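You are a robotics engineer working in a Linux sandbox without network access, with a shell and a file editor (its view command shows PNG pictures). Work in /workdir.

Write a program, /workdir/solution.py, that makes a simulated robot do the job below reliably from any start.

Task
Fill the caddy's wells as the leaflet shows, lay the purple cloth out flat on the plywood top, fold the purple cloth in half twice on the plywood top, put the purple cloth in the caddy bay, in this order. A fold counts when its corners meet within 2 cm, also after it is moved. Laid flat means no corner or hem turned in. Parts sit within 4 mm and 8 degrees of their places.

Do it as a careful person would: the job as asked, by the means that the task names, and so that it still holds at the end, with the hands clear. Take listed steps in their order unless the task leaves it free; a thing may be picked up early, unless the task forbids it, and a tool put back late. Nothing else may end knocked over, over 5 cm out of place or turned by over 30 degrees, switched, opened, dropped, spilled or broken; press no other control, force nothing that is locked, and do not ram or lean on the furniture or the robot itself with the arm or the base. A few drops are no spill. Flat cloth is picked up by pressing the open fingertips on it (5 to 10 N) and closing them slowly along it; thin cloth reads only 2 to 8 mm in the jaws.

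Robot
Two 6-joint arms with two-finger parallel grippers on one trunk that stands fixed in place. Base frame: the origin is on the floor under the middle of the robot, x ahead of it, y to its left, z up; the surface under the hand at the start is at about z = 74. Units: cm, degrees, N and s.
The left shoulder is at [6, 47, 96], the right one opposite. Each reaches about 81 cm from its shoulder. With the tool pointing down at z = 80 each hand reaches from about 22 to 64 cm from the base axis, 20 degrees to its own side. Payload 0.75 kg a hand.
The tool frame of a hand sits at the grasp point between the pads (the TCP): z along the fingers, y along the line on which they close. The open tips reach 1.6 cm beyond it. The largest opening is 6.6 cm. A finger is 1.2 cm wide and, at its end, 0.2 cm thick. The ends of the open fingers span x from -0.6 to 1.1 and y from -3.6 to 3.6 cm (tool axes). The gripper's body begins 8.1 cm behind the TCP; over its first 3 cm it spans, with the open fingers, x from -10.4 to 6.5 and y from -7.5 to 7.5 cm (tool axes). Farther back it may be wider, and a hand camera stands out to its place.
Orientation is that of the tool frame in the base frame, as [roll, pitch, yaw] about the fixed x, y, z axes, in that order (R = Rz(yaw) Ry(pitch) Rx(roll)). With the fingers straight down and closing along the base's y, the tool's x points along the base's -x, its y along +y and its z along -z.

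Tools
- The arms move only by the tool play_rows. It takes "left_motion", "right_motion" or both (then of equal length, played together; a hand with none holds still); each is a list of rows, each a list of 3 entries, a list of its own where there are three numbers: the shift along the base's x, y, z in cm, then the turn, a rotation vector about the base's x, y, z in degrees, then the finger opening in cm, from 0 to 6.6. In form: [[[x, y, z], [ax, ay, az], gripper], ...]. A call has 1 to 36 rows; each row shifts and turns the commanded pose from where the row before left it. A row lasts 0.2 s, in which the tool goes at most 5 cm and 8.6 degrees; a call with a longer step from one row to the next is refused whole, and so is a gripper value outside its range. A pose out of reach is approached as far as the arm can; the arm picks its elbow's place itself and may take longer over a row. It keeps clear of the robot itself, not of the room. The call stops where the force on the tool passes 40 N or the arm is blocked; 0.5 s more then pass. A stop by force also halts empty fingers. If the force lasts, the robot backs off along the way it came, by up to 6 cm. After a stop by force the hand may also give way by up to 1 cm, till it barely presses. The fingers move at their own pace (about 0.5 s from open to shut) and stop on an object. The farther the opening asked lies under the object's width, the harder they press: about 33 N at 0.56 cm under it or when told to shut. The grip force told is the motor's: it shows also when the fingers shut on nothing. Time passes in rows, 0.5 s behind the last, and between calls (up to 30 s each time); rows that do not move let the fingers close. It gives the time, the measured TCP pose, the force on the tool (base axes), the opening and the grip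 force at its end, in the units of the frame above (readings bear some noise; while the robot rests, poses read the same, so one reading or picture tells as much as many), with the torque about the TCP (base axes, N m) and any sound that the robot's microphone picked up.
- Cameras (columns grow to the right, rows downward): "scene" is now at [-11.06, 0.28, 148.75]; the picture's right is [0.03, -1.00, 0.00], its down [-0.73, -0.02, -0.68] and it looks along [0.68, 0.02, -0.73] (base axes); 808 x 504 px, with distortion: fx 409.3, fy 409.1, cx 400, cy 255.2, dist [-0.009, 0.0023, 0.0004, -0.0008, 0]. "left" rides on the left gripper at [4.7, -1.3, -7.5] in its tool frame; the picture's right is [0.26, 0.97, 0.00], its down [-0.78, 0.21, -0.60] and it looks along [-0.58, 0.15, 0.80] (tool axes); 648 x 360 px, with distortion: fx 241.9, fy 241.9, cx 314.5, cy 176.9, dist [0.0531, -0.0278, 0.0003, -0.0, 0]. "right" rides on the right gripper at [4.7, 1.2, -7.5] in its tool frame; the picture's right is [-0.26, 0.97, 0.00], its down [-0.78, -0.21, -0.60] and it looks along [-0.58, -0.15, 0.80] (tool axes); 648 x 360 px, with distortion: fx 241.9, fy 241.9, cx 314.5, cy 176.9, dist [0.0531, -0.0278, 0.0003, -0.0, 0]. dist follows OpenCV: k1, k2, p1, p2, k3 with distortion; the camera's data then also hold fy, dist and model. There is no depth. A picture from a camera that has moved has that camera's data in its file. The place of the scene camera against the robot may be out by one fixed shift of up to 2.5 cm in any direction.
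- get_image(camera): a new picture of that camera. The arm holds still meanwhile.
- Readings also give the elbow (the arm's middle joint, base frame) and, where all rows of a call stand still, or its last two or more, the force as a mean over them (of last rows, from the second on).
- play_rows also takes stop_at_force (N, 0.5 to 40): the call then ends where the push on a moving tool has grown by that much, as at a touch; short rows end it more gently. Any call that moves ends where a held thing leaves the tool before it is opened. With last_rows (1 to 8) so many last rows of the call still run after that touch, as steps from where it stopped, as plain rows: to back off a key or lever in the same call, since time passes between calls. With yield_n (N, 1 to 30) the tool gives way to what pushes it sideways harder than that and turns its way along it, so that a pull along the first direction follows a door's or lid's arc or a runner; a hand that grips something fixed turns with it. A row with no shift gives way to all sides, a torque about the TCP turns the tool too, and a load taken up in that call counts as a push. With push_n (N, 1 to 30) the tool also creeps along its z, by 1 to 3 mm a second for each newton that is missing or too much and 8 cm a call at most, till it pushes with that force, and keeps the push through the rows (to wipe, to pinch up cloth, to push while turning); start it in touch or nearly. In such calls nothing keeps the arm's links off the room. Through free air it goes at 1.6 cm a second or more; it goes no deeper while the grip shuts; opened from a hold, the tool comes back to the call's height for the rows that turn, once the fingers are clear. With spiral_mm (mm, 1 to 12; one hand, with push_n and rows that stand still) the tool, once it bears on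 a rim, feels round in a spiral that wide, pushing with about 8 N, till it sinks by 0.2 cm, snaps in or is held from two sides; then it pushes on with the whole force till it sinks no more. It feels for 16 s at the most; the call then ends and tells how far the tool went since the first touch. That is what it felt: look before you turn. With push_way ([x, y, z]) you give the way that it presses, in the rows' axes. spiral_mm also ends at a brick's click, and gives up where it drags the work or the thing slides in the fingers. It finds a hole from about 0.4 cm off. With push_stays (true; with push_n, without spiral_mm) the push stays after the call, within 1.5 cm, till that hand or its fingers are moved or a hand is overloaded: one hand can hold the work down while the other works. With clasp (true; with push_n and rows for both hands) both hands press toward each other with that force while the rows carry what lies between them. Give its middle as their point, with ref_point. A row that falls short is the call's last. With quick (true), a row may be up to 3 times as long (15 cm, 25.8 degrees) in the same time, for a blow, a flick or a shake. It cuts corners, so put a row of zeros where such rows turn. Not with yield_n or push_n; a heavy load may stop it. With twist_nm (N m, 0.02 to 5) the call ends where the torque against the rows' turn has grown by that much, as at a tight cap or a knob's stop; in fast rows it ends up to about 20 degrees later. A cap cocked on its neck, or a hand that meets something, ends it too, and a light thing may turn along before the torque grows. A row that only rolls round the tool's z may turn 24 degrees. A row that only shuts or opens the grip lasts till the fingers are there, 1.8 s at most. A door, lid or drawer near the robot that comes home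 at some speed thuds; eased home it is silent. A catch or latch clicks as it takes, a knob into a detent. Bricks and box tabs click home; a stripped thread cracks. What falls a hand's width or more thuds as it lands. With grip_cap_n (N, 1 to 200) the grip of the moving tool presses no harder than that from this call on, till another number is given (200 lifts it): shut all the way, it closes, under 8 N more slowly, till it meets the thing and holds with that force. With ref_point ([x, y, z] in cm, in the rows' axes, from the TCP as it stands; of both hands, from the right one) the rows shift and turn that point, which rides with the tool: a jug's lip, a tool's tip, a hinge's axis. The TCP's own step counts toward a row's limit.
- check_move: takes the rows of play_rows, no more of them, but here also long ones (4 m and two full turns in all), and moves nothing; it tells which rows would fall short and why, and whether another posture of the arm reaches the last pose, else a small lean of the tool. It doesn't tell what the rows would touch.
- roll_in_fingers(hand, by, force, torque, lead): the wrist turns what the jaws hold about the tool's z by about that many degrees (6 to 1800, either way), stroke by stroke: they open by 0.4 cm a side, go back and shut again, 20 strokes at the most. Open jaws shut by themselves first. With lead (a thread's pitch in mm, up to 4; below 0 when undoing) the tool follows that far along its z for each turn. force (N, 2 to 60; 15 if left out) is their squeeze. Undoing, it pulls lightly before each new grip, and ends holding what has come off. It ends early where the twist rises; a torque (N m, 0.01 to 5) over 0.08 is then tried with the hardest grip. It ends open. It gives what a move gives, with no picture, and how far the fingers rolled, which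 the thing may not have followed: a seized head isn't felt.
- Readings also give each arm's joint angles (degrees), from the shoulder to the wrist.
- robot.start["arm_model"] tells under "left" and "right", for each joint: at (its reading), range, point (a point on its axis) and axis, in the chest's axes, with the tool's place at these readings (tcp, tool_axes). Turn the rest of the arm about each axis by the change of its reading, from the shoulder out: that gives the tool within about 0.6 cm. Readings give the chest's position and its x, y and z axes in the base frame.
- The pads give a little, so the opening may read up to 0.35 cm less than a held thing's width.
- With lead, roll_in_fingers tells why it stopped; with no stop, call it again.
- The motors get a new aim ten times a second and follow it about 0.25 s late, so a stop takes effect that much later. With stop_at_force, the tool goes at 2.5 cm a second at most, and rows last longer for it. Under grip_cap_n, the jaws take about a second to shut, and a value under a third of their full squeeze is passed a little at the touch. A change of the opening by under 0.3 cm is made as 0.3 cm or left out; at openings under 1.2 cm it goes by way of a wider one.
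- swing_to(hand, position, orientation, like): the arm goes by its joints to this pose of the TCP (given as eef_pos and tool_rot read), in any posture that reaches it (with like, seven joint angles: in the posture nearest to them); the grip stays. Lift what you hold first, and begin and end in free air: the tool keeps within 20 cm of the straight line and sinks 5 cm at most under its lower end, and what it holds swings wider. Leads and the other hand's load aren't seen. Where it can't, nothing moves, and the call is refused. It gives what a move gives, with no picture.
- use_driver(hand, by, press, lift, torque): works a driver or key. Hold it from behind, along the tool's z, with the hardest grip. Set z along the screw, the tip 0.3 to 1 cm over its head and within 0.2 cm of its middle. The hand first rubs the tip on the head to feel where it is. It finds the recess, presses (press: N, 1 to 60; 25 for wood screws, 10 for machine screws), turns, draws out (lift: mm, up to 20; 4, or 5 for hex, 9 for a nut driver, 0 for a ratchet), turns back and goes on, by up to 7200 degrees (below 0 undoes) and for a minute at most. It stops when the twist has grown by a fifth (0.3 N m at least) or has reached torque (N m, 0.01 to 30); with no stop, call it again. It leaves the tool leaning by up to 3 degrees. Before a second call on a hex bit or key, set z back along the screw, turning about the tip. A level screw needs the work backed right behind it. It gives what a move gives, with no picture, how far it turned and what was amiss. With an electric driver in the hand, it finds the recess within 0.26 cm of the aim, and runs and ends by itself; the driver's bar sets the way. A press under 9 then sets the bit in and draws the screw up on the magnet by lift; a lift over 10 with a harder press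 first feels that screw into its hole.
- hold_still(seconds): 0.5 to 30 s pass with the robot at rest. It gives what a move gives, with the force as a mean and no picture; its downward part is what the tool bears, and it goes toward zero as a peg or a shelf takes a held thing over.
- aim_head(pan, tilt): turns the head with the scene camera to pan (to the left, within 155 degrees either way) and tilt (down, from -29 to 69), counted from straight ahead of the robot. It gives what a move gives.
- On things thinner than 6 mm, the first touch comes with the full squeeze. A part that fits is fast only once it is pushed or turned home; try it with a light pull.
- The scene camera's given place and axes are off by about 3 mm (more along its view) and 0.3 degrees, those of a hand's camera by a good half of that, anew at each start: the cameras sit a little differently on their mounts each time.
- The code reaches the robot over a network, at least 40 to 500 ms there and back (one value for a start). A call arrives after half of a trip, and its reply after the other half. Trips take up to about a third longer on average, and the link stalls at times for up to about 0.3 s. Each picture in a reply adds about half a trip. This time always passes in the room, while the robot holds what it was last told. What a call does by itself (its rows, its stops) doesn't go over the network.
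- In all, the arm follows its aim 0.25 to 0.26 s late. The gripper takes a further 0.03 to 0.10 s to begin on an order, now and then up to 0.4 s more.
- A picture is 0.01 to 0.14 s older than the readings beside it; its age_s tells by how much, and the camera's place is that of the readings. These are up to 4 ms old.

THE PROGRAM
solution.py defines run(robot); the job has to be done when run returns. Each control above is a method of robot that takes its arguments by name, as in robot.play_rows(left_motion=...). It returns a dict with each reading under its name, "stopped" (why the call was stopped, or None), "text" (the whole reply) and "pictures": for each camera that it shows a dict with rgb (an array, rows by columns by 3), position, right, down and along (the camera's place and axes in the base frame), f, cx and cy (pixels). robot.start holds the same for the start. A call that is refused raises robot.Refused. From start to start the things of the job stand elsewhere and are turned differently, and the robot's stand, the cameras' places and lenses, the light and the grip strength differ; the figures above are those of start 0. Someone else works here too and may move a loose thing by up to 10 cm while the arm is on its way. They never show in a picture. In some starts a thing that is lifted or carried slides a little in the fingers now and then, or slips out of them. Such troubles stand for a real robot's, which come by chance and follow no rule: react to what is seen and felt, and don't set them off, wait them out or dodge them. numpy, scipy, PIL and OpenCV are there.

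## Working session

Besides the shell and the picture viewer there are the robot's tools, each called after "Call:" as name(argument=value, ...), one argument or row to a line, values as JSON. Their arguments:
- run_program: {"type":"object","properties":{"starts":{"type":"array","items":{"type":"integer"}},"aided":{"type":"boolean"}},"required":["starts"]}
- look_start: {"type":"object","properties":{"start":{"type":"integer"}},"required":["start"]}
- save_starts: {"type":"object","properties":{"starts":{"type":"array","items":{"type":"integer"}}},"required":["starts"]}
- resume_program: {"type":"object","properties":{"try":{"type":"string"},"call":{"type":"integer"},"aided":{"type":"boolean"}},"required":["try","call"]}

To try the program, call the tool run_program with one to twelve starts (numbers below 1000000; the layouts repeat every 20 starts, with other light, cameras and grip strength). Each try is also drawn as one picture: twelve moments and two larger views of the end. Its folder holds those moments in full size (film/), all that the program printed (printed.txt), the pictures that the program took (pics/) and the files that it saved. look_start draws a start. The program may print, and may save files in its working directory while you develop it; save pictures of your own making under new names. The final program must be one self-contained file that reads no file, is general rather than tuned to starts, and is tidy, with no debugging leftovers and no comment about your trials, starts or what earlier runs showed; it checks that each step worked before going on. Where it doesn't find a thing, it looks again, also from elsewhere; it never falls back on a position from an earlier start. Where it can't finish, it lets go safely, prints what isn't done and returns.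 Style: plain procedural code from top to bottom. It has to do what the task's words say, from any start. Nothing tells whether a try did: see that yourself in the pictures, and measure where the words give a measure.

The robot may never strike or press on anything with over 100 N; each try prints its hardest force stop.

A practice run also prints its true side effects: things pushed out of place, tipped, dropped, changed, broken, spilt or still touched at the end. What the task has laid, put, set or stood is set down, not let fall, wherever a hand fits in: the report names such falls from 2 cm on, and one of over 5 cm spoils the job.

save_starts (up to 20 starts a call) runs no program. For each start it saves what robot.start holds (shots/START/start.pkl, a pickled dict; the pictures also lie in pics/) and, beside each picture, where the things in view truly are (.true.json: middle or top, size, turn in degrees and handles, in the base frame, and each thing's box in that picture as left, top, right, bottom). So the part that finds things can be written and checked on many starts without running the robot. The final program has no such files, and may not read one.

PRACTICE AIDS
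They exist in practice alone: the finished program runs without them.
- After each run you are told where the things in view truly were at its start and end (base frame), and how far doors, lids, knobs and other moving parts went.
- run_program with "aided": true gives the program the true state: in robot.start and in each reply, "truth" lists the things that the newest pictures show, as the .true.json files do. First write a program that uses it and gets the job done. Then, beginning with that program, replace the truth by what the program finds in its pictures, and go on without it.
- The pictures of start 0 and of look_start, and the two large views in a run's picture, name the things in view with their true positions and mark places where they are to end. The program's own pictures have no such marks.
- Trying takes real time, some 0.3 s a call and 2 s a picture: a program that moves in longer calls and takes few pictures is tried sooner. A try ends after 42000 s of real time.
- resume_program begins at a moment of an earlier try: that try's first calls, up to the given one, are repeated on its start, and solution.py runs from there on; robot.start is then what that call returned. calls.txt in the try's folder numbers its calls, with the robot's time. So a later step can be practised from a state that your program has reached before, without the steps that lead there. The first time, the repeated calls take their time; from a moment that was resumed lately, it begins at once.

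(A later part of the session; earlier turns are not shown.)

```bash
cd /workdir; for s in 0 3 5 13 14 18; do echo == $s; grep -E "LAYOUT|GAPS (flat|fold1|bay)|FLAPS|FOLD|BAY|STOPPED|carrier" runs/026_start$s/log.txt | awk '/GAPS flat/{f=1} f||/LAYOUT/' | sed -E 's/^\[([0-9]+) [0-9]+ [0-9]+\]/\1/; s/FLAPS //; s/, / /g; s/np.float64//g' | cut -c1-210; done
```

```text
== 0
0 LAYOUT 0 {'lift': 3.5 'force0': 12 'shut0': 3.5 'open1': 6.0 'force1': 12 'bias1': 0.5 'inset2': 7.4 'open2': 6.0 'force2': 12 'bias2': 0.3 'open3': 6.0 'lean3': 6 'drift3': 0.0 'force3': 8 'high3': 9}
117 GAPS flat [27.8 29.5 29.4 27.6 41.6 39.2] [[52.8 5.0 74.6] [49.6 32.6 74.1] [22.0 32.9 74.3] [23.4 3.4 74.2]] top 74.9
122 ridge 1 left tip [36.5 32.5 79.5] hold 3.39 B[12.0 -0.4 0.0] C[-13.3 1.5 0.2] top 75.6
122 ridge 1 right tip [38.3 5.4 78.3] hold 3.47 A[13.7 -1.0 0.4] D[-13.5 -1.1 0.1] top 75.6
132 gathered 1 left tip [37.4 32.8 74.4] hold 0.88 B[9.9 -0.8 0.0] C[-11.5 2.0 0.1] top 76.3
132 gathered 1 right tip [38.8 6.8 74.4] hold 0.32 A[9.8 -2.7 0.4] D[-11.4 -1.9 0.1] top 76.3
133 tent 1 left tip [37.3 33.1 79.0] hold 0.3 B[8.5 -1.1 0.0] C[-10.7 1.5 0.2] top 80.0
133 tent 1 right tip [38.7 6.6 77.8] hold 0.32 A[8.9 -2.4 0.4] D[-10.7 -1.8 0.2] top 80.0
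134 hang 1 left tip [49.8 33.7 84.3] hold 0.3 B[0.0 -0.9 0.2] C[0.6 1.3 0.0] top 85.8
134 hang 1 right tip [49.5 7.2 83.3] hold 0.32 A[4.0 -1.7 0.1] D[2.4 -0.4 0.0] top 85.8
135 laid 1 left tip [29.7 33.9 74.8] hold 0.3 B[10.9 -0.7 0.2] C[11.4 1.4 0.0] top 76.0
135 laid 1 right tip [30.6 7.5 74.5] hold 0.32 A[10.2 -2.5 0.4] D[11.3 -1.9 0.0] top 76.0
140 FOLD1 True (array([35.18108323 20.28343374]) -0.0894317626953125 array([14.36097208 30.04852722]))
140 GAPS fold1 [28.3 29.6 1.7 2.2 30.4 27.5] [[40.4 4.8 74.5] [40.6 33.1 74.3] [41.1 35.2 74.1] [41.9 5.6 74.1]] top 76.1
145 ridge 2 left tip [35.1 20.2 79.4] hold 3.5 A[5.8 -13.9 0.5] B[5.8 11.7 0.2] C[6.3 13.9 0.0] D[7.1 -13.3 0.0] top 76.5
153 gathered 2 left tip [35.2 20.7 74.5] hold 0.83 A[5.8 -12.4 0.6] B[5.8 9.4 0.2] C[6.2 11.5 0.0] D[7.0 -11.9 0.0] top 78.0
156 hang 2 left tip [31.2 30.9 83.9] hold 0.75 A[4.8 1.3 0.0] B[3.7 2.4 0.8] C[5.0 3.6 0.0] D[4.7 2.9 0.0] top 86.9
159 laid 2 left tip [31.3 9.0 74.6] hold 0.74 A[4.3 12.2 0.0] B[2.8 11.3 0.6] C[4.5 13.0 0.3] D[4.4 12.9 0.2] top 78.2
165 FOLD2 True (array([31.11347257 14.22827813]) 13.936905860900879 array([14.78933462 15.73123664]))
165 carrier [((26.6) 'left' 6 0) ((9.2) 'right' 10 0)]
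171 over 3 right tip [32.4 8.8 75.2] hold 6.0 A[6.1 11.9 0.0] B[4.5 11.4 0.6] C[6.4 12.6 0.3] D[6.3 12.6 0.1] top 77.4
174 gathered 3 right tip [32.8 9.1 74.7] hold 0.88 A[5.7 11.3 0.0] B[5.1 9.2 0.5] C[6.1 11.9 0.2] D[5.8 11.9 0.2] top 77.8
175 lifted 3 right tip [35.0 -0.4 82.0] hold 0.32 A[4.8 8.2 0.0] B[4.4 6.0 0.5] C[5.3 8.7 0.2] D[5.0 8.8 0.1] top 84.3
178 laid 3 right tip [35.4 -14.0 75.5] hold 0.32 A[5.6 11.4 0.4] B[5.3 8.8 0.9] C[6.0 11.4 0.7] D[5.8 11.5 0.6] top 78.9
182 GAPS bay [2.7 0.2 0.3 2.8 0.5 2.8] [[41.0 -2.6 74.5] [40.7 -5.2 75.0] [41.4 -2.5 74.8] [41.2 -2.5 74.7]] top 77.9
185 BAY True (array([35.41257817 -9.86556438]) -0.9350433349609375 array([16.0217095  15.86265449])) [34.92 -9.05]
185 GAPS bay [2.7 0.2 0.3 2.8 0.5 2.8] [[41.0 -2.6 74.5] [40.7 -5.2 75.0] [41.4 -2.5 74.8] [41.2 -2.5 74.7]] top 77.9
== 3
0 LAYOUT 3 {'lift': 6 'force0': 8 'shut0': 2.5 'open1': 6.0 'force1': 8 'bias1': 0.5 'inset2': 7.4 'open2': 6.0 'force2': 8 'bias2': 0.3 'open3': 5.0 'lean3': 6 'drift3': 0.0 'force3': 12 'high3': 9}
90 GAPS flat [29.6 28.3 29.6 29.3 41.9 40.7] [[18.3 9.0 74.1] [19.9 38.6 74.1] [49.2 37.3 74.1] [47.9 9.0 74.1]] top 75.4
94 ridge 1 left tip [33.7 36.7 79.9] hold 2.5 B[-12.1 1.6 0.0] C[13.9 1.6 0.0] top 75.8
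94 ridge 1 right tip [33.2 9.4 78.7] hold 2.35 A[-13.0 -0.9 0.0] D[13.1 -0.6 0.0] top 75.8
105 gathered 1 left tip [35.4 37.3 74.5] hold 0.22 B[-11.5 1.0 0.0] C[10.5 1.5 0.0] top 77.2
105 gathered 1 right tip [33.6 10.8 74.6] hold 0.72 A[-10.1 -2.4 0.0] D[10.6 -1.8 0.0] top 77.2
106 tent 1 left tip [35.1 37.4 79.2] hold 0.22 B[-10.2 0.9 0.0] C[8.6 1.1 0.0] top 81.5
106 tent 1 right tip [33.5 10.3 78.4] hold 0.25 A[-9.5 -1.7 0.0] D[8.9 -1.3 0.0] top 81.5
107 hang 1 left tip [49.8 38.4 84.2] hold 0.22 B[0.6 0.5 0.0] C[-0.4 0.8 0.1] top 86.5
107 hang 1 right tip [49.1 11.3 83.3] hold 0.25 A[1.5 -1.7 0.2] D[1.5 1.5 0.1] top 86.5
108 laid 1 left tip [29.8 38.4 75.0] hold 0.22 B[11.6 0.2 0.0] C[10.5 1.1 0.1] top 77.5
108 laid 1 right tip [30.1 11.4 74.8] hold 0.25 A[9.5 -2.6 0.4] D[9.4 -0.5 0.4] top 77.5
113 FOLD1 True (array([33.67849524 24.23496519]) -0.0850067138671875 array([15.76084939 30.55953341]))
113 GAPS fold1 [29.8 28.5 2.1 1.4 30.6 27.7] [[39.7 8.8 74.5] [41.5 38.5 74.1] [40.4 39.4 74.2] [39.5 10.9 74.5]] top 76.1
118 ridge 2 left tip [33.5 24.3 79.8] hold 2.54 A[6.3 -14.0 0.5] B[8.1 12.6 0.0] C[7.1 13.4 0.0] D[6.2 -11.9 0.4] top 76.6
128 gathered 2 left tip [34.6 24.6 74.5] hold 1.01 A[5.4 -12.8 0.7] B[4.8 10.7 0.0] C[4.4 11.2 0.0] D[5.5 -10.4 0.7] top 77.7
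131 hang 2 left tip [30.0 35.3 84.4] hold 0.65 A[0.8 -11.0 0.9] B[6.6 -2.0 0.0] C[4.6 4.4 0.0] D[4.8 0.4 0.7] top 86.8
134 laid 2 left tip [30.0 13.3 74.8] hold 0.65 A[2.7 3.9 0.0] B[4.4 15.6 0.0] C[5.3 12.2 0.7] D[5.8 10.5 0.0] top 79.1
140 FOLD2 True (array([30.59026244 20.25914651]) 4.50020170211792 array([11.76190996 19.64343512]))
140 carrier [((11.4) 'left' 6 0) ((13.8) 'right' 18 0)]
146 over 3 left tip [31.3 13.0 75.1] hold 5.04 A[1.8 4.1 0.0] B[4.4 15.6 0.0] C[5.1 12.2 0.7] D[5.3 10.5 0.0] top 78.9
149 gathered 3 left tip [31.5 12.4 74.4] hold 0.31 A[1.3 3.9 0.1] B[4.0 15.4 0.0] C[4.8 11.5 0.6] D[4.7 9.8 0.0] top 78.8
150 lifted 3 left tip [31.6 4.5 82.2] hold 0.22 A[2.2 5.3 0.0] B[-0.9 20.6 0.6] C[5.3 8.1 0.0] D[4.2 6.6 0.0] top 84.8
153 laid 3 left tip [31.5 -9.6 75.0] hold 0.23 A[0.4 18.3 0.1] B[-1.4 21.1 5.0] C[5.6 10.9 0.4] D[4.1 10.2 0.4] top 80.4
157 GAPS bay [6.2 1.7 7.9 12.7 8.1 12.6] [[32.2 8.3 74.1] [30.3 11.7 78.9] [37.1 1.9 74.5] [35.6 1.2 74.5]] top 80.3
160 BAY True (array([31.17662776 -0.41245177]) -3.1355361938476562 array([13.02493537 23.92915596])) [31.34 -4.81]
160 GAPS bay [6.2 1.7 7.9 12.7 8.1 12.6] [[32.2 8.3 74.1] [30.3 11.7 78.9] [37.1 1.9 74.5] [35.6 1.2 74.5]] top 80.3
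== 5
0 LAYOUT 5 {'lift': 3.5 'force0': 12 'shut0': 3.5 'open1': 6.0 'force1': 12 'bias1': 0.5 'inset2': 7.4 'open2': 6.0 'force2': 12 'bias2': 0.3 'open3': 6.0 'lean3': 6 'drift3': 0.0 'force3': 8 'high3': 9}
73 GAPS flat [28.7 28.1 29.6 28.1 41.9 39.0] [[16.5 9.8 74.1] [18.0 38.4 75.0] [46.1 39.4 74.8] [46.1 11.3 74.1]] top 75.5
77 ridge 1 left tip [30.9 38.3 79.8] hold 3.52 B[-11.9 0.5 0.9] C[14.4 1.0 0.5] top 75.8
77 ridge 1 right tip [31.4 11.0 77.9] hold 3.34 A[-13.9 -0.8 0.0] D[13.3 -0.7 0.0] top 75.8
88 gathered 1 left tip [32.2 39.0 74.6] hold 0.76 B[-10.6 -0.7 0.9] C[11.2 0.5 0.4] top 77.0
88 gathered 1 right tip [31.8 12.4 74.5] hold 0.88 A[-8.4 -2.6 0.0] D[10.3 -2.1 0.0] top 77.0
89 tent 1 left tip [32.2 39.0 79.1] hold 0.22 B[-9.7 -1.0 0.9] C[10.6 -0.2 0.5] top 80.8
89 tent 1 right tip [31.9 11.8 77.5] hold 0.22 A[-9.9 -2.4 0.0] D[9.4 -2.2 0.0] top 80.8
90 hang 1 left tip [49.8 40.1 84.2] hold 0.22 B[-0.2 -1.9 0.0] C[3.6 -1.1 0.0] top 86.3
90 hang 1 right tip [49.8 13.0 83.3] hold 0.22 A[1.1 -2.4 0.0] D[2.5 0.5 0.0] top 86.3
91 laid 1 left tip [30.5 40.0 75.0] hold 0.22 B[10.2 -1.0 0.0] C[11.7 0.6 0.4] top 77.1
91 laid 1 right tip [31.3 13.0 74.6] hold 0.22 A[11.8 -2.3 0.0] D[10.5 -0.6 0.2] top 77.1
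96 FOLD1 True (array([35.81985962 25.60597089]) 2.1810479164123535 array([15.34920338 30.12432926]))
96 GAPS fold1 [28.3 28.1 2.2 2.3 29.8 26.5] [[43.0 10.7 74.2] [40.7 38.9 74.1] [42.3 40.5 74.6] [41.6 12.4 74.3]] top 76.2
101 ridge 2 left tip [35.8 26.0 79.9] hold 3.36 A[6.8 -14.6 0.1] B[5.3 11.7 0.0] C[6.9 13.1 0.7] D[5.4 -12.9 0.2] top 76.2
108 gathered 2 left tip [36.5 26.2 74.6] hold 0.8 A[6.4 -12.6 0.1] B[4.7 9.1 0.0] C[6.5 10.4 0.9] D[5.1 -11.4 0.2] top 77.4
111 hang 2 left tip [30.1 36.3 84.1] hold 0.48 A[7.0 1.4 0.0] B[4.7 3.2 0.5] C[6.8 5.2 0.4] D[4.5 -2.2 0.0] top 86.5
114 laid 2 left tip [30.2 13.9 74.8] hold 0.28 A[6.6 13.4 0.0] B[5.1 9.2 0.3] C[6.6 10.3 1.5] D[4.9 10.8 0.0] top 77.5
120 FOLD2 True (array([30.12143503 19.74047103]) 0.01584997959434986 array([15.412955   16.63157826]))
120 carrier [((10.9) 'left' 6 0) ((16.4) 'right' 22 0)]
127 over 3 left tip [30.0 14.6 75.2] hold 5.96 A[6.8 13.5 0.0] B[5.3 9.3 0.3] C[7.0 10.5 1.3] D[5.1 10.9 0.0] top 76.9
130 gathered 3 left tip [30.2 14.5 74.7] hold 0.82 A[6.7 12.0 0.0] B[5.1 7.8 0.3] C[6.7 8.9 1.4] D[5.0 9.4 0.0] top 78.4
131 lifted 3 left tip [29.1 5.0 82.6] hold 0.32 A[7.5 7.7 0.0] B[5.5 3.7 0.7] C[7.3 5.2 1.0] D[5.8 5.7 0.0] top 86.0
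134 laid 3 left tip [29.0 -9.0 75.4] hold 0.3 A[7.3 11.3 0.4] B[5.7 7.1 0.7] C[7.3 8.5 1.5] D[5.7 10.0 0.4] top 79.3
138 GAPS bay [4.5 2.4 2.1 2.2 3.2 2.8] [[36.4 2.7 74.5] [34.7 -1.5 74.8] [36.3 -0.3 75.6] [34.9 1.3 74.5]] top 76.4
141 BAY True (array([29.47164044 -5.852842  ]) 1.2376418113708496 array([16.34445286 17.5929759 ])) [29.3 -3.86]
141 GAPS bay [4.5 2.4 2.1 2.2 3.2 2.8] [[36.4 2.7 74.5] [34.7 -1.5 74.8] [36.3 -0.3 75.6] [34.9 1.3 74.5]] top 76.4
== 13
0 LAYOUT 13 {'lift': 3.5 'force0': 12 'shut0': 3.5 'open1': 6.0 'force1': 12 'bias1': 0.5 'inset2': 7.4 'open2': 6.0 'force2': 12 'bias2': 0.3 'open3': 6.0 'lean3': 6 'drift3': 0.0 'force3': 8 'high3': 9}
69 GAPS flat [29.1 29.6 29.5 29.0 42.0 40.9] [[56.9 28.1 74.1] [27.8 26.5 74.2] [28.1 -2.5 74.1] [57.7 -1.4 74.3]] top 74.9
73 ridge 1 left tip [42.1 26.5 79.4] hold 3.47 A[13.9 1.3 0.1] B[-13.0 0.9 0.1] top 75.8
73 ridge 1 right tip [43.2 -0.4 79.0] hold 3.53 C[-13.6 -1.9 0.0] D[13.4 -1.6 0.1] top 75.8
85 gathered 1 left tip [43.0 26.5 74.3] hold 0.2 A[10.6 1.3 0.1] B[-10.5 0.8 0.1] top 77.3
85 gathered 1 right tip [43.9 0.6 74.5] hold 0.27 C[-10.1 -2.8 0.0] D[10.0 -2.4 0.1] top 77.3
86 tent 1 left tip [42.9 26.8 78.6] hold 0.2 A[9.2 1.3 0.1] B[-11.4 -0.0 0.0] top 81.2
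86 tent 1 right tip [43.7 -0.0 77.8] hold 0.27 C[-9.9 -2.8 0.0] D[9.2 -1.6 0.0] top 81.2
87 hang 1 left tip [49.7 27.8 84.0] hold 0.2 A[4.6 1.5 0.3] B[1.8 0.0 0.0] top 86.4
87 hang 1 right tip [49.7 1.2 83.1] hold 0.27 C[1.5 -2.2 0.0] D[2.8 -1.3 0.0] top 86.4
88 laid 1 left tip [29.6 27.7 74.4] hold 0.2 A[10.0 1.9 0.2] B[10.2 -0.7 0.0] top 77.4
88 laid 1 right tip [31.3 1.1 74.6] hold 0.27 C[10.1 -2.4 0.0] D[10.1 -1.2 0.2] top 77.4
93 FOLD1 True (array([34.80605728 14.33292058]) 0.12046325206756592 array([15.05342262 30.72035855]))
93 GAPS fold1 [2.4 1.1 29.6 28.2 30.6 27.2] [[40.2 29.4 74.3] [40.2 27.0 74.1] [41.5 -1.2 74.1] [41.2 -0.2 74.3]] top 76.0
98 ridge 2 left tip [34.8 14.5 79.4] hold 3.49 A[5.8 13.5 0.2] B[5.7 11.2 0.0] C[7.2 -14.5 0.0] D[6.8 -13.6 0.2] top 76.1
105 gathered 2 left tip [35.3 14.4 74.3] hold 0.78 A[5.6 11.1 0.2] B[5.4 9.0 0.0] C[6.5 -14.2 0.0] D[6.4 -12.3 0.2] top 77.6
108 hang 2 left tip [36.6 24.8 84.1] hold 0.27 A[5.9 4.0 0.0] B[4.0 0.6 0.3] C[6.5 -0.9 0.0] D[5.4 -5.1 0.0] top 86.5
111 laid 2 left tip [37.3 3.0 74.9] hold 0.27 A[6.2 11.4 0.1] B[3.7 11.9 0.2] C[4.6 12.8 0.0] D[2.3 6.0 0.0] top 77.3
117 FOLD2 True (array([36.21345125  7.77043978]) 5.462386608123779 array([15.79207503 16.71486643]))
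117 carrier [((226.4) 'left' 6 0) ((7.0) 'right' 6 0)]
123 over 3 right tip [37.0 2.4 74.8] hold 6.01 A[7.7 11.4 0.0] B[5.1 12.2 0.2] C[6.2 13.0 0.0] D[3.3 6.2 0.0] top 76.8
126 gathered 3 right tip [37.5 2.9 74.8] hold 0.71 A[7.6 9.9 0.0] B[5.1 11.0 0.2] C[6.2 11.7 0.0] D[3.0 4.9 0.0] top 77.2
127 lifted 3 right tip [40.7 -6.0 81.9] hold 0.34 A[7.3 7.0 0.1] B[4.5 8.3 0.2] C[5.7 9.3 0.0] D[2.3 2.5 0.0] top 84.5
130 laid 3 right tip [41.2 -19.6 75.2] hold 0.34 A[7.1 9.4 1.0] B[4.4 11.0 0.6] C[5.5 12.0 0.4] D[5.5 9.7 0.4] top 77.8
134 GAPS bay [3.1 2.3 1.7 1.5 2.9 1.7] [[48.1 -9.0 75.1] [45.4 -7.6 74.7] [46.5 -6.6 74.5] [46.5 -8.9 74.5]] top 77.1
137 BAY True (array([ 40.32344706 -15.02267072]) 0.09257002174854279 array([17.18905302 17.61714241])) [40.33 -15.0]
137 GAPS bay [3.1 2.3 1.7 1.5 2.9 1.7] [[48.1 -9.0 75.1] [45.4 -7.6 74.7] [46.5 -6.6 74.5] [46.5 -8.9 74.5]] top 77.1
== 14
0 LAYOUT 14 {'lift': 6 'force0': 12 'shut0': 2.5 'open1': 5.0 'force1': 12 'bias1': 0.5 'inset2': 7.4 'open2': 5.0 'force2': 12 'bias2': 0.3 'open3': 5.0 'lean3': 8 'drift3': 1.0 'force3': 8 'high3': 9}
123 GAPS flat [29.4 28.8 28.9 29.1 41.9 40.2] [[25.5 8.8 74.8] [26.2 38.2 74.1] [55.3 38.3 74.8] [54.4 9.5 75.0]] top 75.2
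127 ridge 1 left tip [40.1 37.2 79.4] hold 2.44 B[-12.1 1.3 0.0] C[14.3 0.9 0.5] top 76.6
127 ridge 1 right tip [40.3 9.5 77.4] hold 2.41 A[-13.3 -0.6 0.3] D[12.2 -0.6 0.7] top 76.6
140 gathered 1 left tip [41.6 37.2 74.1] hold 0.81 B[-11.0 1.7 0.0] C[11.8 1.0 0.5] top 77.5
140 gathered 1 right tip [41.0 12.2 74.6] hold 0.22 A[-11.5 -2.9 0.3] D[8.6 -3.0 0.5] top 77.5
141 tent 1 left tip [41.2 37.3 78.9] hold 0.22 B[-10.1 2.0 0.0] C[10.2 1.3 0.6] top 81.5
141 tent 1 right tip [40.7 11.8 77.1] hold 0.22 A[-11.6 -2.0 0.3] D[9.0 -2.4 0.6] top 81.5
142 hang 1 left tip [50.1 38.3 84.3] hold 0.22 B[1.2 1.6 0.0] C[2.3 1.6 0.0] top 87.1
142 hang 1 right tip [49.8 13.0 82.5] hold 0.22 A[0.0 -1.2 0.0] D[3.3 -1.3 0.0] top 87.1
143 laid 1 left tip [30.1 38.4 74.7] hold 0.22 B[11.5 1.9 0.1] C[11.8 1.9 0.5] top 77.3
143 laid 1 right tip [31.9 13.2 74.6] hold 0.22 A[11.7 -2.4 0.0] D[9.1 -2.2 0.8] top 77.3
148 FOLD1 True (array([35.35683461 25.34330651]) 1.0602831840515137 array([15.29195101 29.90703622]))
148 GAPS fold1 [29.6 29.3 2.5 0.6 29.5 29.3] [[42.8 10.4 74.1] [42.0 40.0 74.2] [42.4 39.9 74.7] [40.5 10.7 74.9]] top 75.7
153 ridge 2 left tip [35.5 25.3 79.8] hold 2.59 A[7.3 -13.3 0.0] B[7.0 12.9 0.2] C[7.4 12.8 0.7] D[5.2 -13.2 0.9] top 76.9
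161 gathered 2 left tip [35.9 25.7 74.2] hold 0.85 A[6.9 -11.7 0.0] B[6.3 10.8 0.2] C[6.7 10.7 0.8] D[4.9 -11.5 0.9] top 77.5
164 hang 2 left tip [35.7 33.9 84.2] hold 0.81 A[-1.3 -11.9 0.0] B[5.1 2.4 0.1] C[5.8 3.9 0.0] D[6.0 -0.2 1.1] top 87.0
167 laid 2 left tip [35.5 12.2 74.6] hold 0.81 A[-2.4 6.0 0.0] B[0.4 20.7 0.4] C[7.4 10.2 1.6] D[7.7 11.4 0.0] top 78.6
173 FOLD2 True (array([37.62420573 20.04649165]) 41.11277389526367 array([17.18020267 21.83418067]))
173 carrier [((17.0) 'left' 8 0) ((448.9) 'right' 8 0)]
179 over 3 left tip [43.4 14.0 75.2] hold 5.0 A[-5.0 9.8 0.0] B[6.7 19.0 0.5] C[5.2 6.5 1.7] D[6.2 7.3 0.0] top 78.6
182 gathered 3 left tip [42.4 15.1 74.2] hold 0.0 A[-5.0 8.3 0.0] B[6.8 17.5 0.5] C[5.2 5.1 1.5] D[6.1 5.7 0.0] top 78.6
182 lifted 3 left tip [42.4 15.1 74.2] hold 0.0 A[-9.2 2.9 0.0] B[-6.4 17.6 0.5] C[0.6 7.2 1.5] D[0.9 8.3 0.0] top 78.6
184 laid 3 left tip [42.4 15.1 74.2] hold 0.0 A[-9.2 2.9 0.0] B[-6.4 17.6 0.5] C[0.6 7.2 1.5] D[0.9 8.3 0.0] top 78.6
188 GAPS bay [14.5 1.7 11.6 13.1 11.1 12.3] [[33.6 17.8 74.1] [35.9 32.1 74.5] [43.9 21.7 75.3] [44.0 22.9 74.1]] top 78.6
192 BAY False (array([37.98422893 19.74216078]) 25.713869094848633 array([15.58940047 23.43927934])) [39.26 -6.06]
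192 GAPS bay [14.5 1.7 11.6 13.1 11.1 12.3] [[33.6 17.8 74.1] [35.9 32.1 74.5] [43.9 21.7 75.3] [44.0 22.9 74.1]] top 78.6
== 18
0 LAYOUT 18 {'lift': 3.5 'force0': 16 'shut0': 3.5 'open1': 6.0 'force1': 16 'bias1': 0.5 'inset2': 7.4 'open2': 6.0 'force2': 16 'bias2': 0.3 'open3': 5.0 'lean3': 16 'drift3': 1.0 'force3': 4 'high3': 9}
63 GAPS flat [28.9 29.4 29.3 29.2 41.5 41.1] [[51.9 38.0 74.1] [23.0 36.7 74.9] [23.7 7.5 74.5] [53.1 8.7 74.1]] top 74.9
67 ridge 1 left tip [37.0 36.6 79.5] hold 3.37 A[14.7 0.3 0.0] B[-13.1 0.5 0.7] top 75.6
67 ridge 1 right tip [38.1 8.7 77.4] hold 3.52 C[-13.5 -0.9 0.4] D[13.4 -1.3 0.0] top 75.6
74 STOPPED ['left' 'right'] stopped in row 10 (left hand): the held thing left the tool; the commanded pose is now the [(array([38.  36.9 75.9]) array([ 3.8 -2.7  3.6])) (array([38.7 10.8 76.5]) array([12.2 17.
78 gathered 1 left tip [38.0 36.2 74.4] hold 0.33 A[10.9 2.2 0.0] B[-11.4 1.6 0.7] top 77.0
78 gathered 1 right tip [38.6 10.7 74.8] hold 0.24 C[-11.5 -2.5 0.2] D[11.5 -2.0 0.0] top 77.0
79 tent 1 left tip [38.2 36.3 79.5] hold 0.33 A[10.5 1.4 0.0] B[-9.7 1.5 0.6] top 82.3
79 tent 1 right tip [38.8 10.2 80.2] hold 0.24 C[-9.8 -2.0 0.3] D[9.6 -2.2 0.0] top 82.3
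80 hang 1 left tip [50.4 37.3 84.9] hold 0.33 A[0.2 1.1 0.0] B[-0.9 1.1 0.0] top 87.8
80 hang 1 right tip [49.8 11.0 85.5] hold 0.24 C[0.5 -1.8 0.3] D[2.5 -1.1 0.0] top 87.8
81 laid 1 left tip [30.1 37.4 75.3] hold 0.33 A[11.8 1.6 0.1] B[10.9 1.3 0.0] top 77.2
81 laid 1 right tip [29.7 11.1 75.1] hold 0.24 C[10.9 -2.1 0.0] D[11.7 -1.9 0.0] top 77.2
86 FOLD1 True (array([35.10278666 24.21181788]) -0.7071304321289062 array([14.61524642 30.03031537]))
86 GAPS fold1 [1.0 0.9 29.6 29.6 29.8 29.4] [[42.1 38.9 74.1] [41.1 38.7 74.1] [40.6 9.1 74.1] [41.5 9.3 74.1]] top 75.7
91 ridge 2 left tip [34.9 24.4 79.4] hold 3.34 A[7.4 13.3 0.0] B[6.4 13.1 0.0] C[6.4 -13.9 0.0] D[7.3 -13.7 0.0] top 77.0
98 gathered 2 left tip [36.0 24.7 74.4] hold 0.68 A[6.7 10.7 0.0] B[5.7 10.5 0.0] C[5.8 -12.3 0.0] D[6.6 -11.4 0.0] top 78.1
101 hang 2 left tip [31.5 31.4 83.8] hold 0.59 A[5.3 4.7 0.1] B[5.0 5.5 0.0] C[2.7 -10.8 0.0] D[6.0 2.2 0.4] top 86.5
104 laid 2 left tip [31.7 9.2 74.5] hold 0.59 A[6.2 10.5 1.1] B[-2.0 19.4 0.0] C[2.9 2.5 0.0] D[6.3 11.8 0.0] top 78.4
110 FOLD2 True (array([32.50254636 17.60140373]) 2.6021478176116943 array([12.42792895 21.53569312]))
110 carrier [((31.1) 'left' 16 0) ((12.5) 'right' 16 0)]
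116 over 3 right tip [32.9 8.6 75.3] hold 5.02 A[5.6 11.7 1.2] B[-2.2 20.5 0.0] C[1.8 3.6 0.0] D[5.9 12.7 0.0] top 78.4
119 gathered 3 right tip [33.1 11.5 74.7] hold 0.2 A[5.1 10.2 1.2] B[-2.5 18.3 0.0] C[1.7 1.3 0.0] D[5.3 11.1 0.0] top 78.5
120 lifted 3 right tip [34.7 -0.0 82.1] hold 0.2 A[5.6 8.0 1.1] B[-2.6 19.0 0.0] C[1.2 1.9 0.0] D[5.9 9.6 0.0] top 84.2
123 laid 3 right tip [34.7 -13.8 75.1] hold 0.2 A[5.6 10.2 0.6] B[-2.4 20.2 1.8] C[2.3 20.4 0.0] D[5.5 12.8 0.4] top 79.3
127 GAPS bay [12.7 8.0 2.5 5.1 10.4 10.8] [[40.3 -3.3 74.7] [32.3 6.5 75.6] [37.2 6.6 74.1] [40.2 -0.8 74.5]] top 79.3
130 BAY True (array([34.64141143 -5.30866963]) 0.0008168822387233377 array([13.87159549 23.69048352])) [34.77 -8.6]
130 GAPS bay [12.7 8.0 2.5 5.1 10.4 10.8] [[40.3 -3.3 74.7] [32.3 6.5 75.6] [37.2 6.6 74.1] [40.2 -0.8 74.5]] top 79.3
```

```bash
cd /workdir; for d in 025_start0 025_start8 025_start12; do echo == $d; grep -E " SEE " runs/$d/log.txt | python3 -c "
import sys,re
for l in sys.stdin:
    m=re.match(r'\[(\d+) (\d+).*open (\S+) top (\S+) (\[\[.*\]\]) sides (.*)',l)
    if m and float(m[3])>0.79: print(m[1],m[3],m[4],[round(c[2]-74.1,1) for c in eval(m[5])],m[6])
" | tail -6; done; python3 kv.py 10 190 026_start1 026_start2 026_start7 026_start9 026_start11
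```

```text
== 025_start0
96 0.87 75.8 [0.0, 0.0, 0.0, 0.3] [22.2, 28.0, 21.1, 29.2]
102 0.89 75.3 [0.0, 0.0, 0.0, 0.3] [23.2, 29.0, 23.6, 29.5]
108 0.89 75.5 [0.0, 0.0, 0.0, 0.3] [22.0, 29.0, 23.2, 29.2]
114 0.9 75.3 [0.0, 0.0, 0.0, 0.3] [23.1, 29.1, 23.6, 29.6]
120 0.87 75.6 [0.0, 0.0, 0.0, 0.3] [21.6, 28.2, 22.1, 29.3]
126 0.9 75.3 [0.0, 0.0, 0.0, 0.3] [23.2, 29.2, 23.5, 29.6]
== 025_start8
81 0.81 77.6 [0.0, 0.0, 0.0, 0.0] [27.0, 12.9, 26.8, 29.4]
87 0.81 77.6 [0.1, 0.0, 0.0, 0.0] [28.0, 13.9, 26.6, 29.5]
93 0.95 75.0 [-6.7, 0.0, 0.0, 0.0] [26.5, 22.6, 26.6, 29.5]
99 0.98 75.1 [0.1, 0.0, 0.0, 0.0] [28.8, 25.9, 26.8, 29.3]
105 0.99 75.1 [0.0, 0.0, 0.0, 0.0] [29.2, 26.1, 26.6, 29.3]
111 0.99 75.3 [0.0, 0.0, 0.0, 0.0] [29.2, 26.2, 26.6, 29.2]
== 025_start12
84 0.81 76.2 [0.0, 0.0, 0.0, 1.0] [19.7, 24.6, 23.7, 28.1]
90 0.8 76.9 [0.0, 0.1, 0.0, 1.0] [21.4, 25.3, 23.4, 28.1]
102 0.8 76.6 [0.0, 0.1, 0.0, 1.0] [21.1, 25.3, 23.6, 27.8]
108 0.81 76.5 [0.0, 0.3, 0.0, 1.0] [19.6, 24.9, 23.0, 28.2]
114 0.8 76.4 [0.0, 0.0, 0.0, 1.0] [19.6, 24.9, 23.5, 28.1]
120 0.81 76.5 [0.0, 0.1, 0.0, 1.0] [19.5, 24.9, 23.4, 28.1]
```

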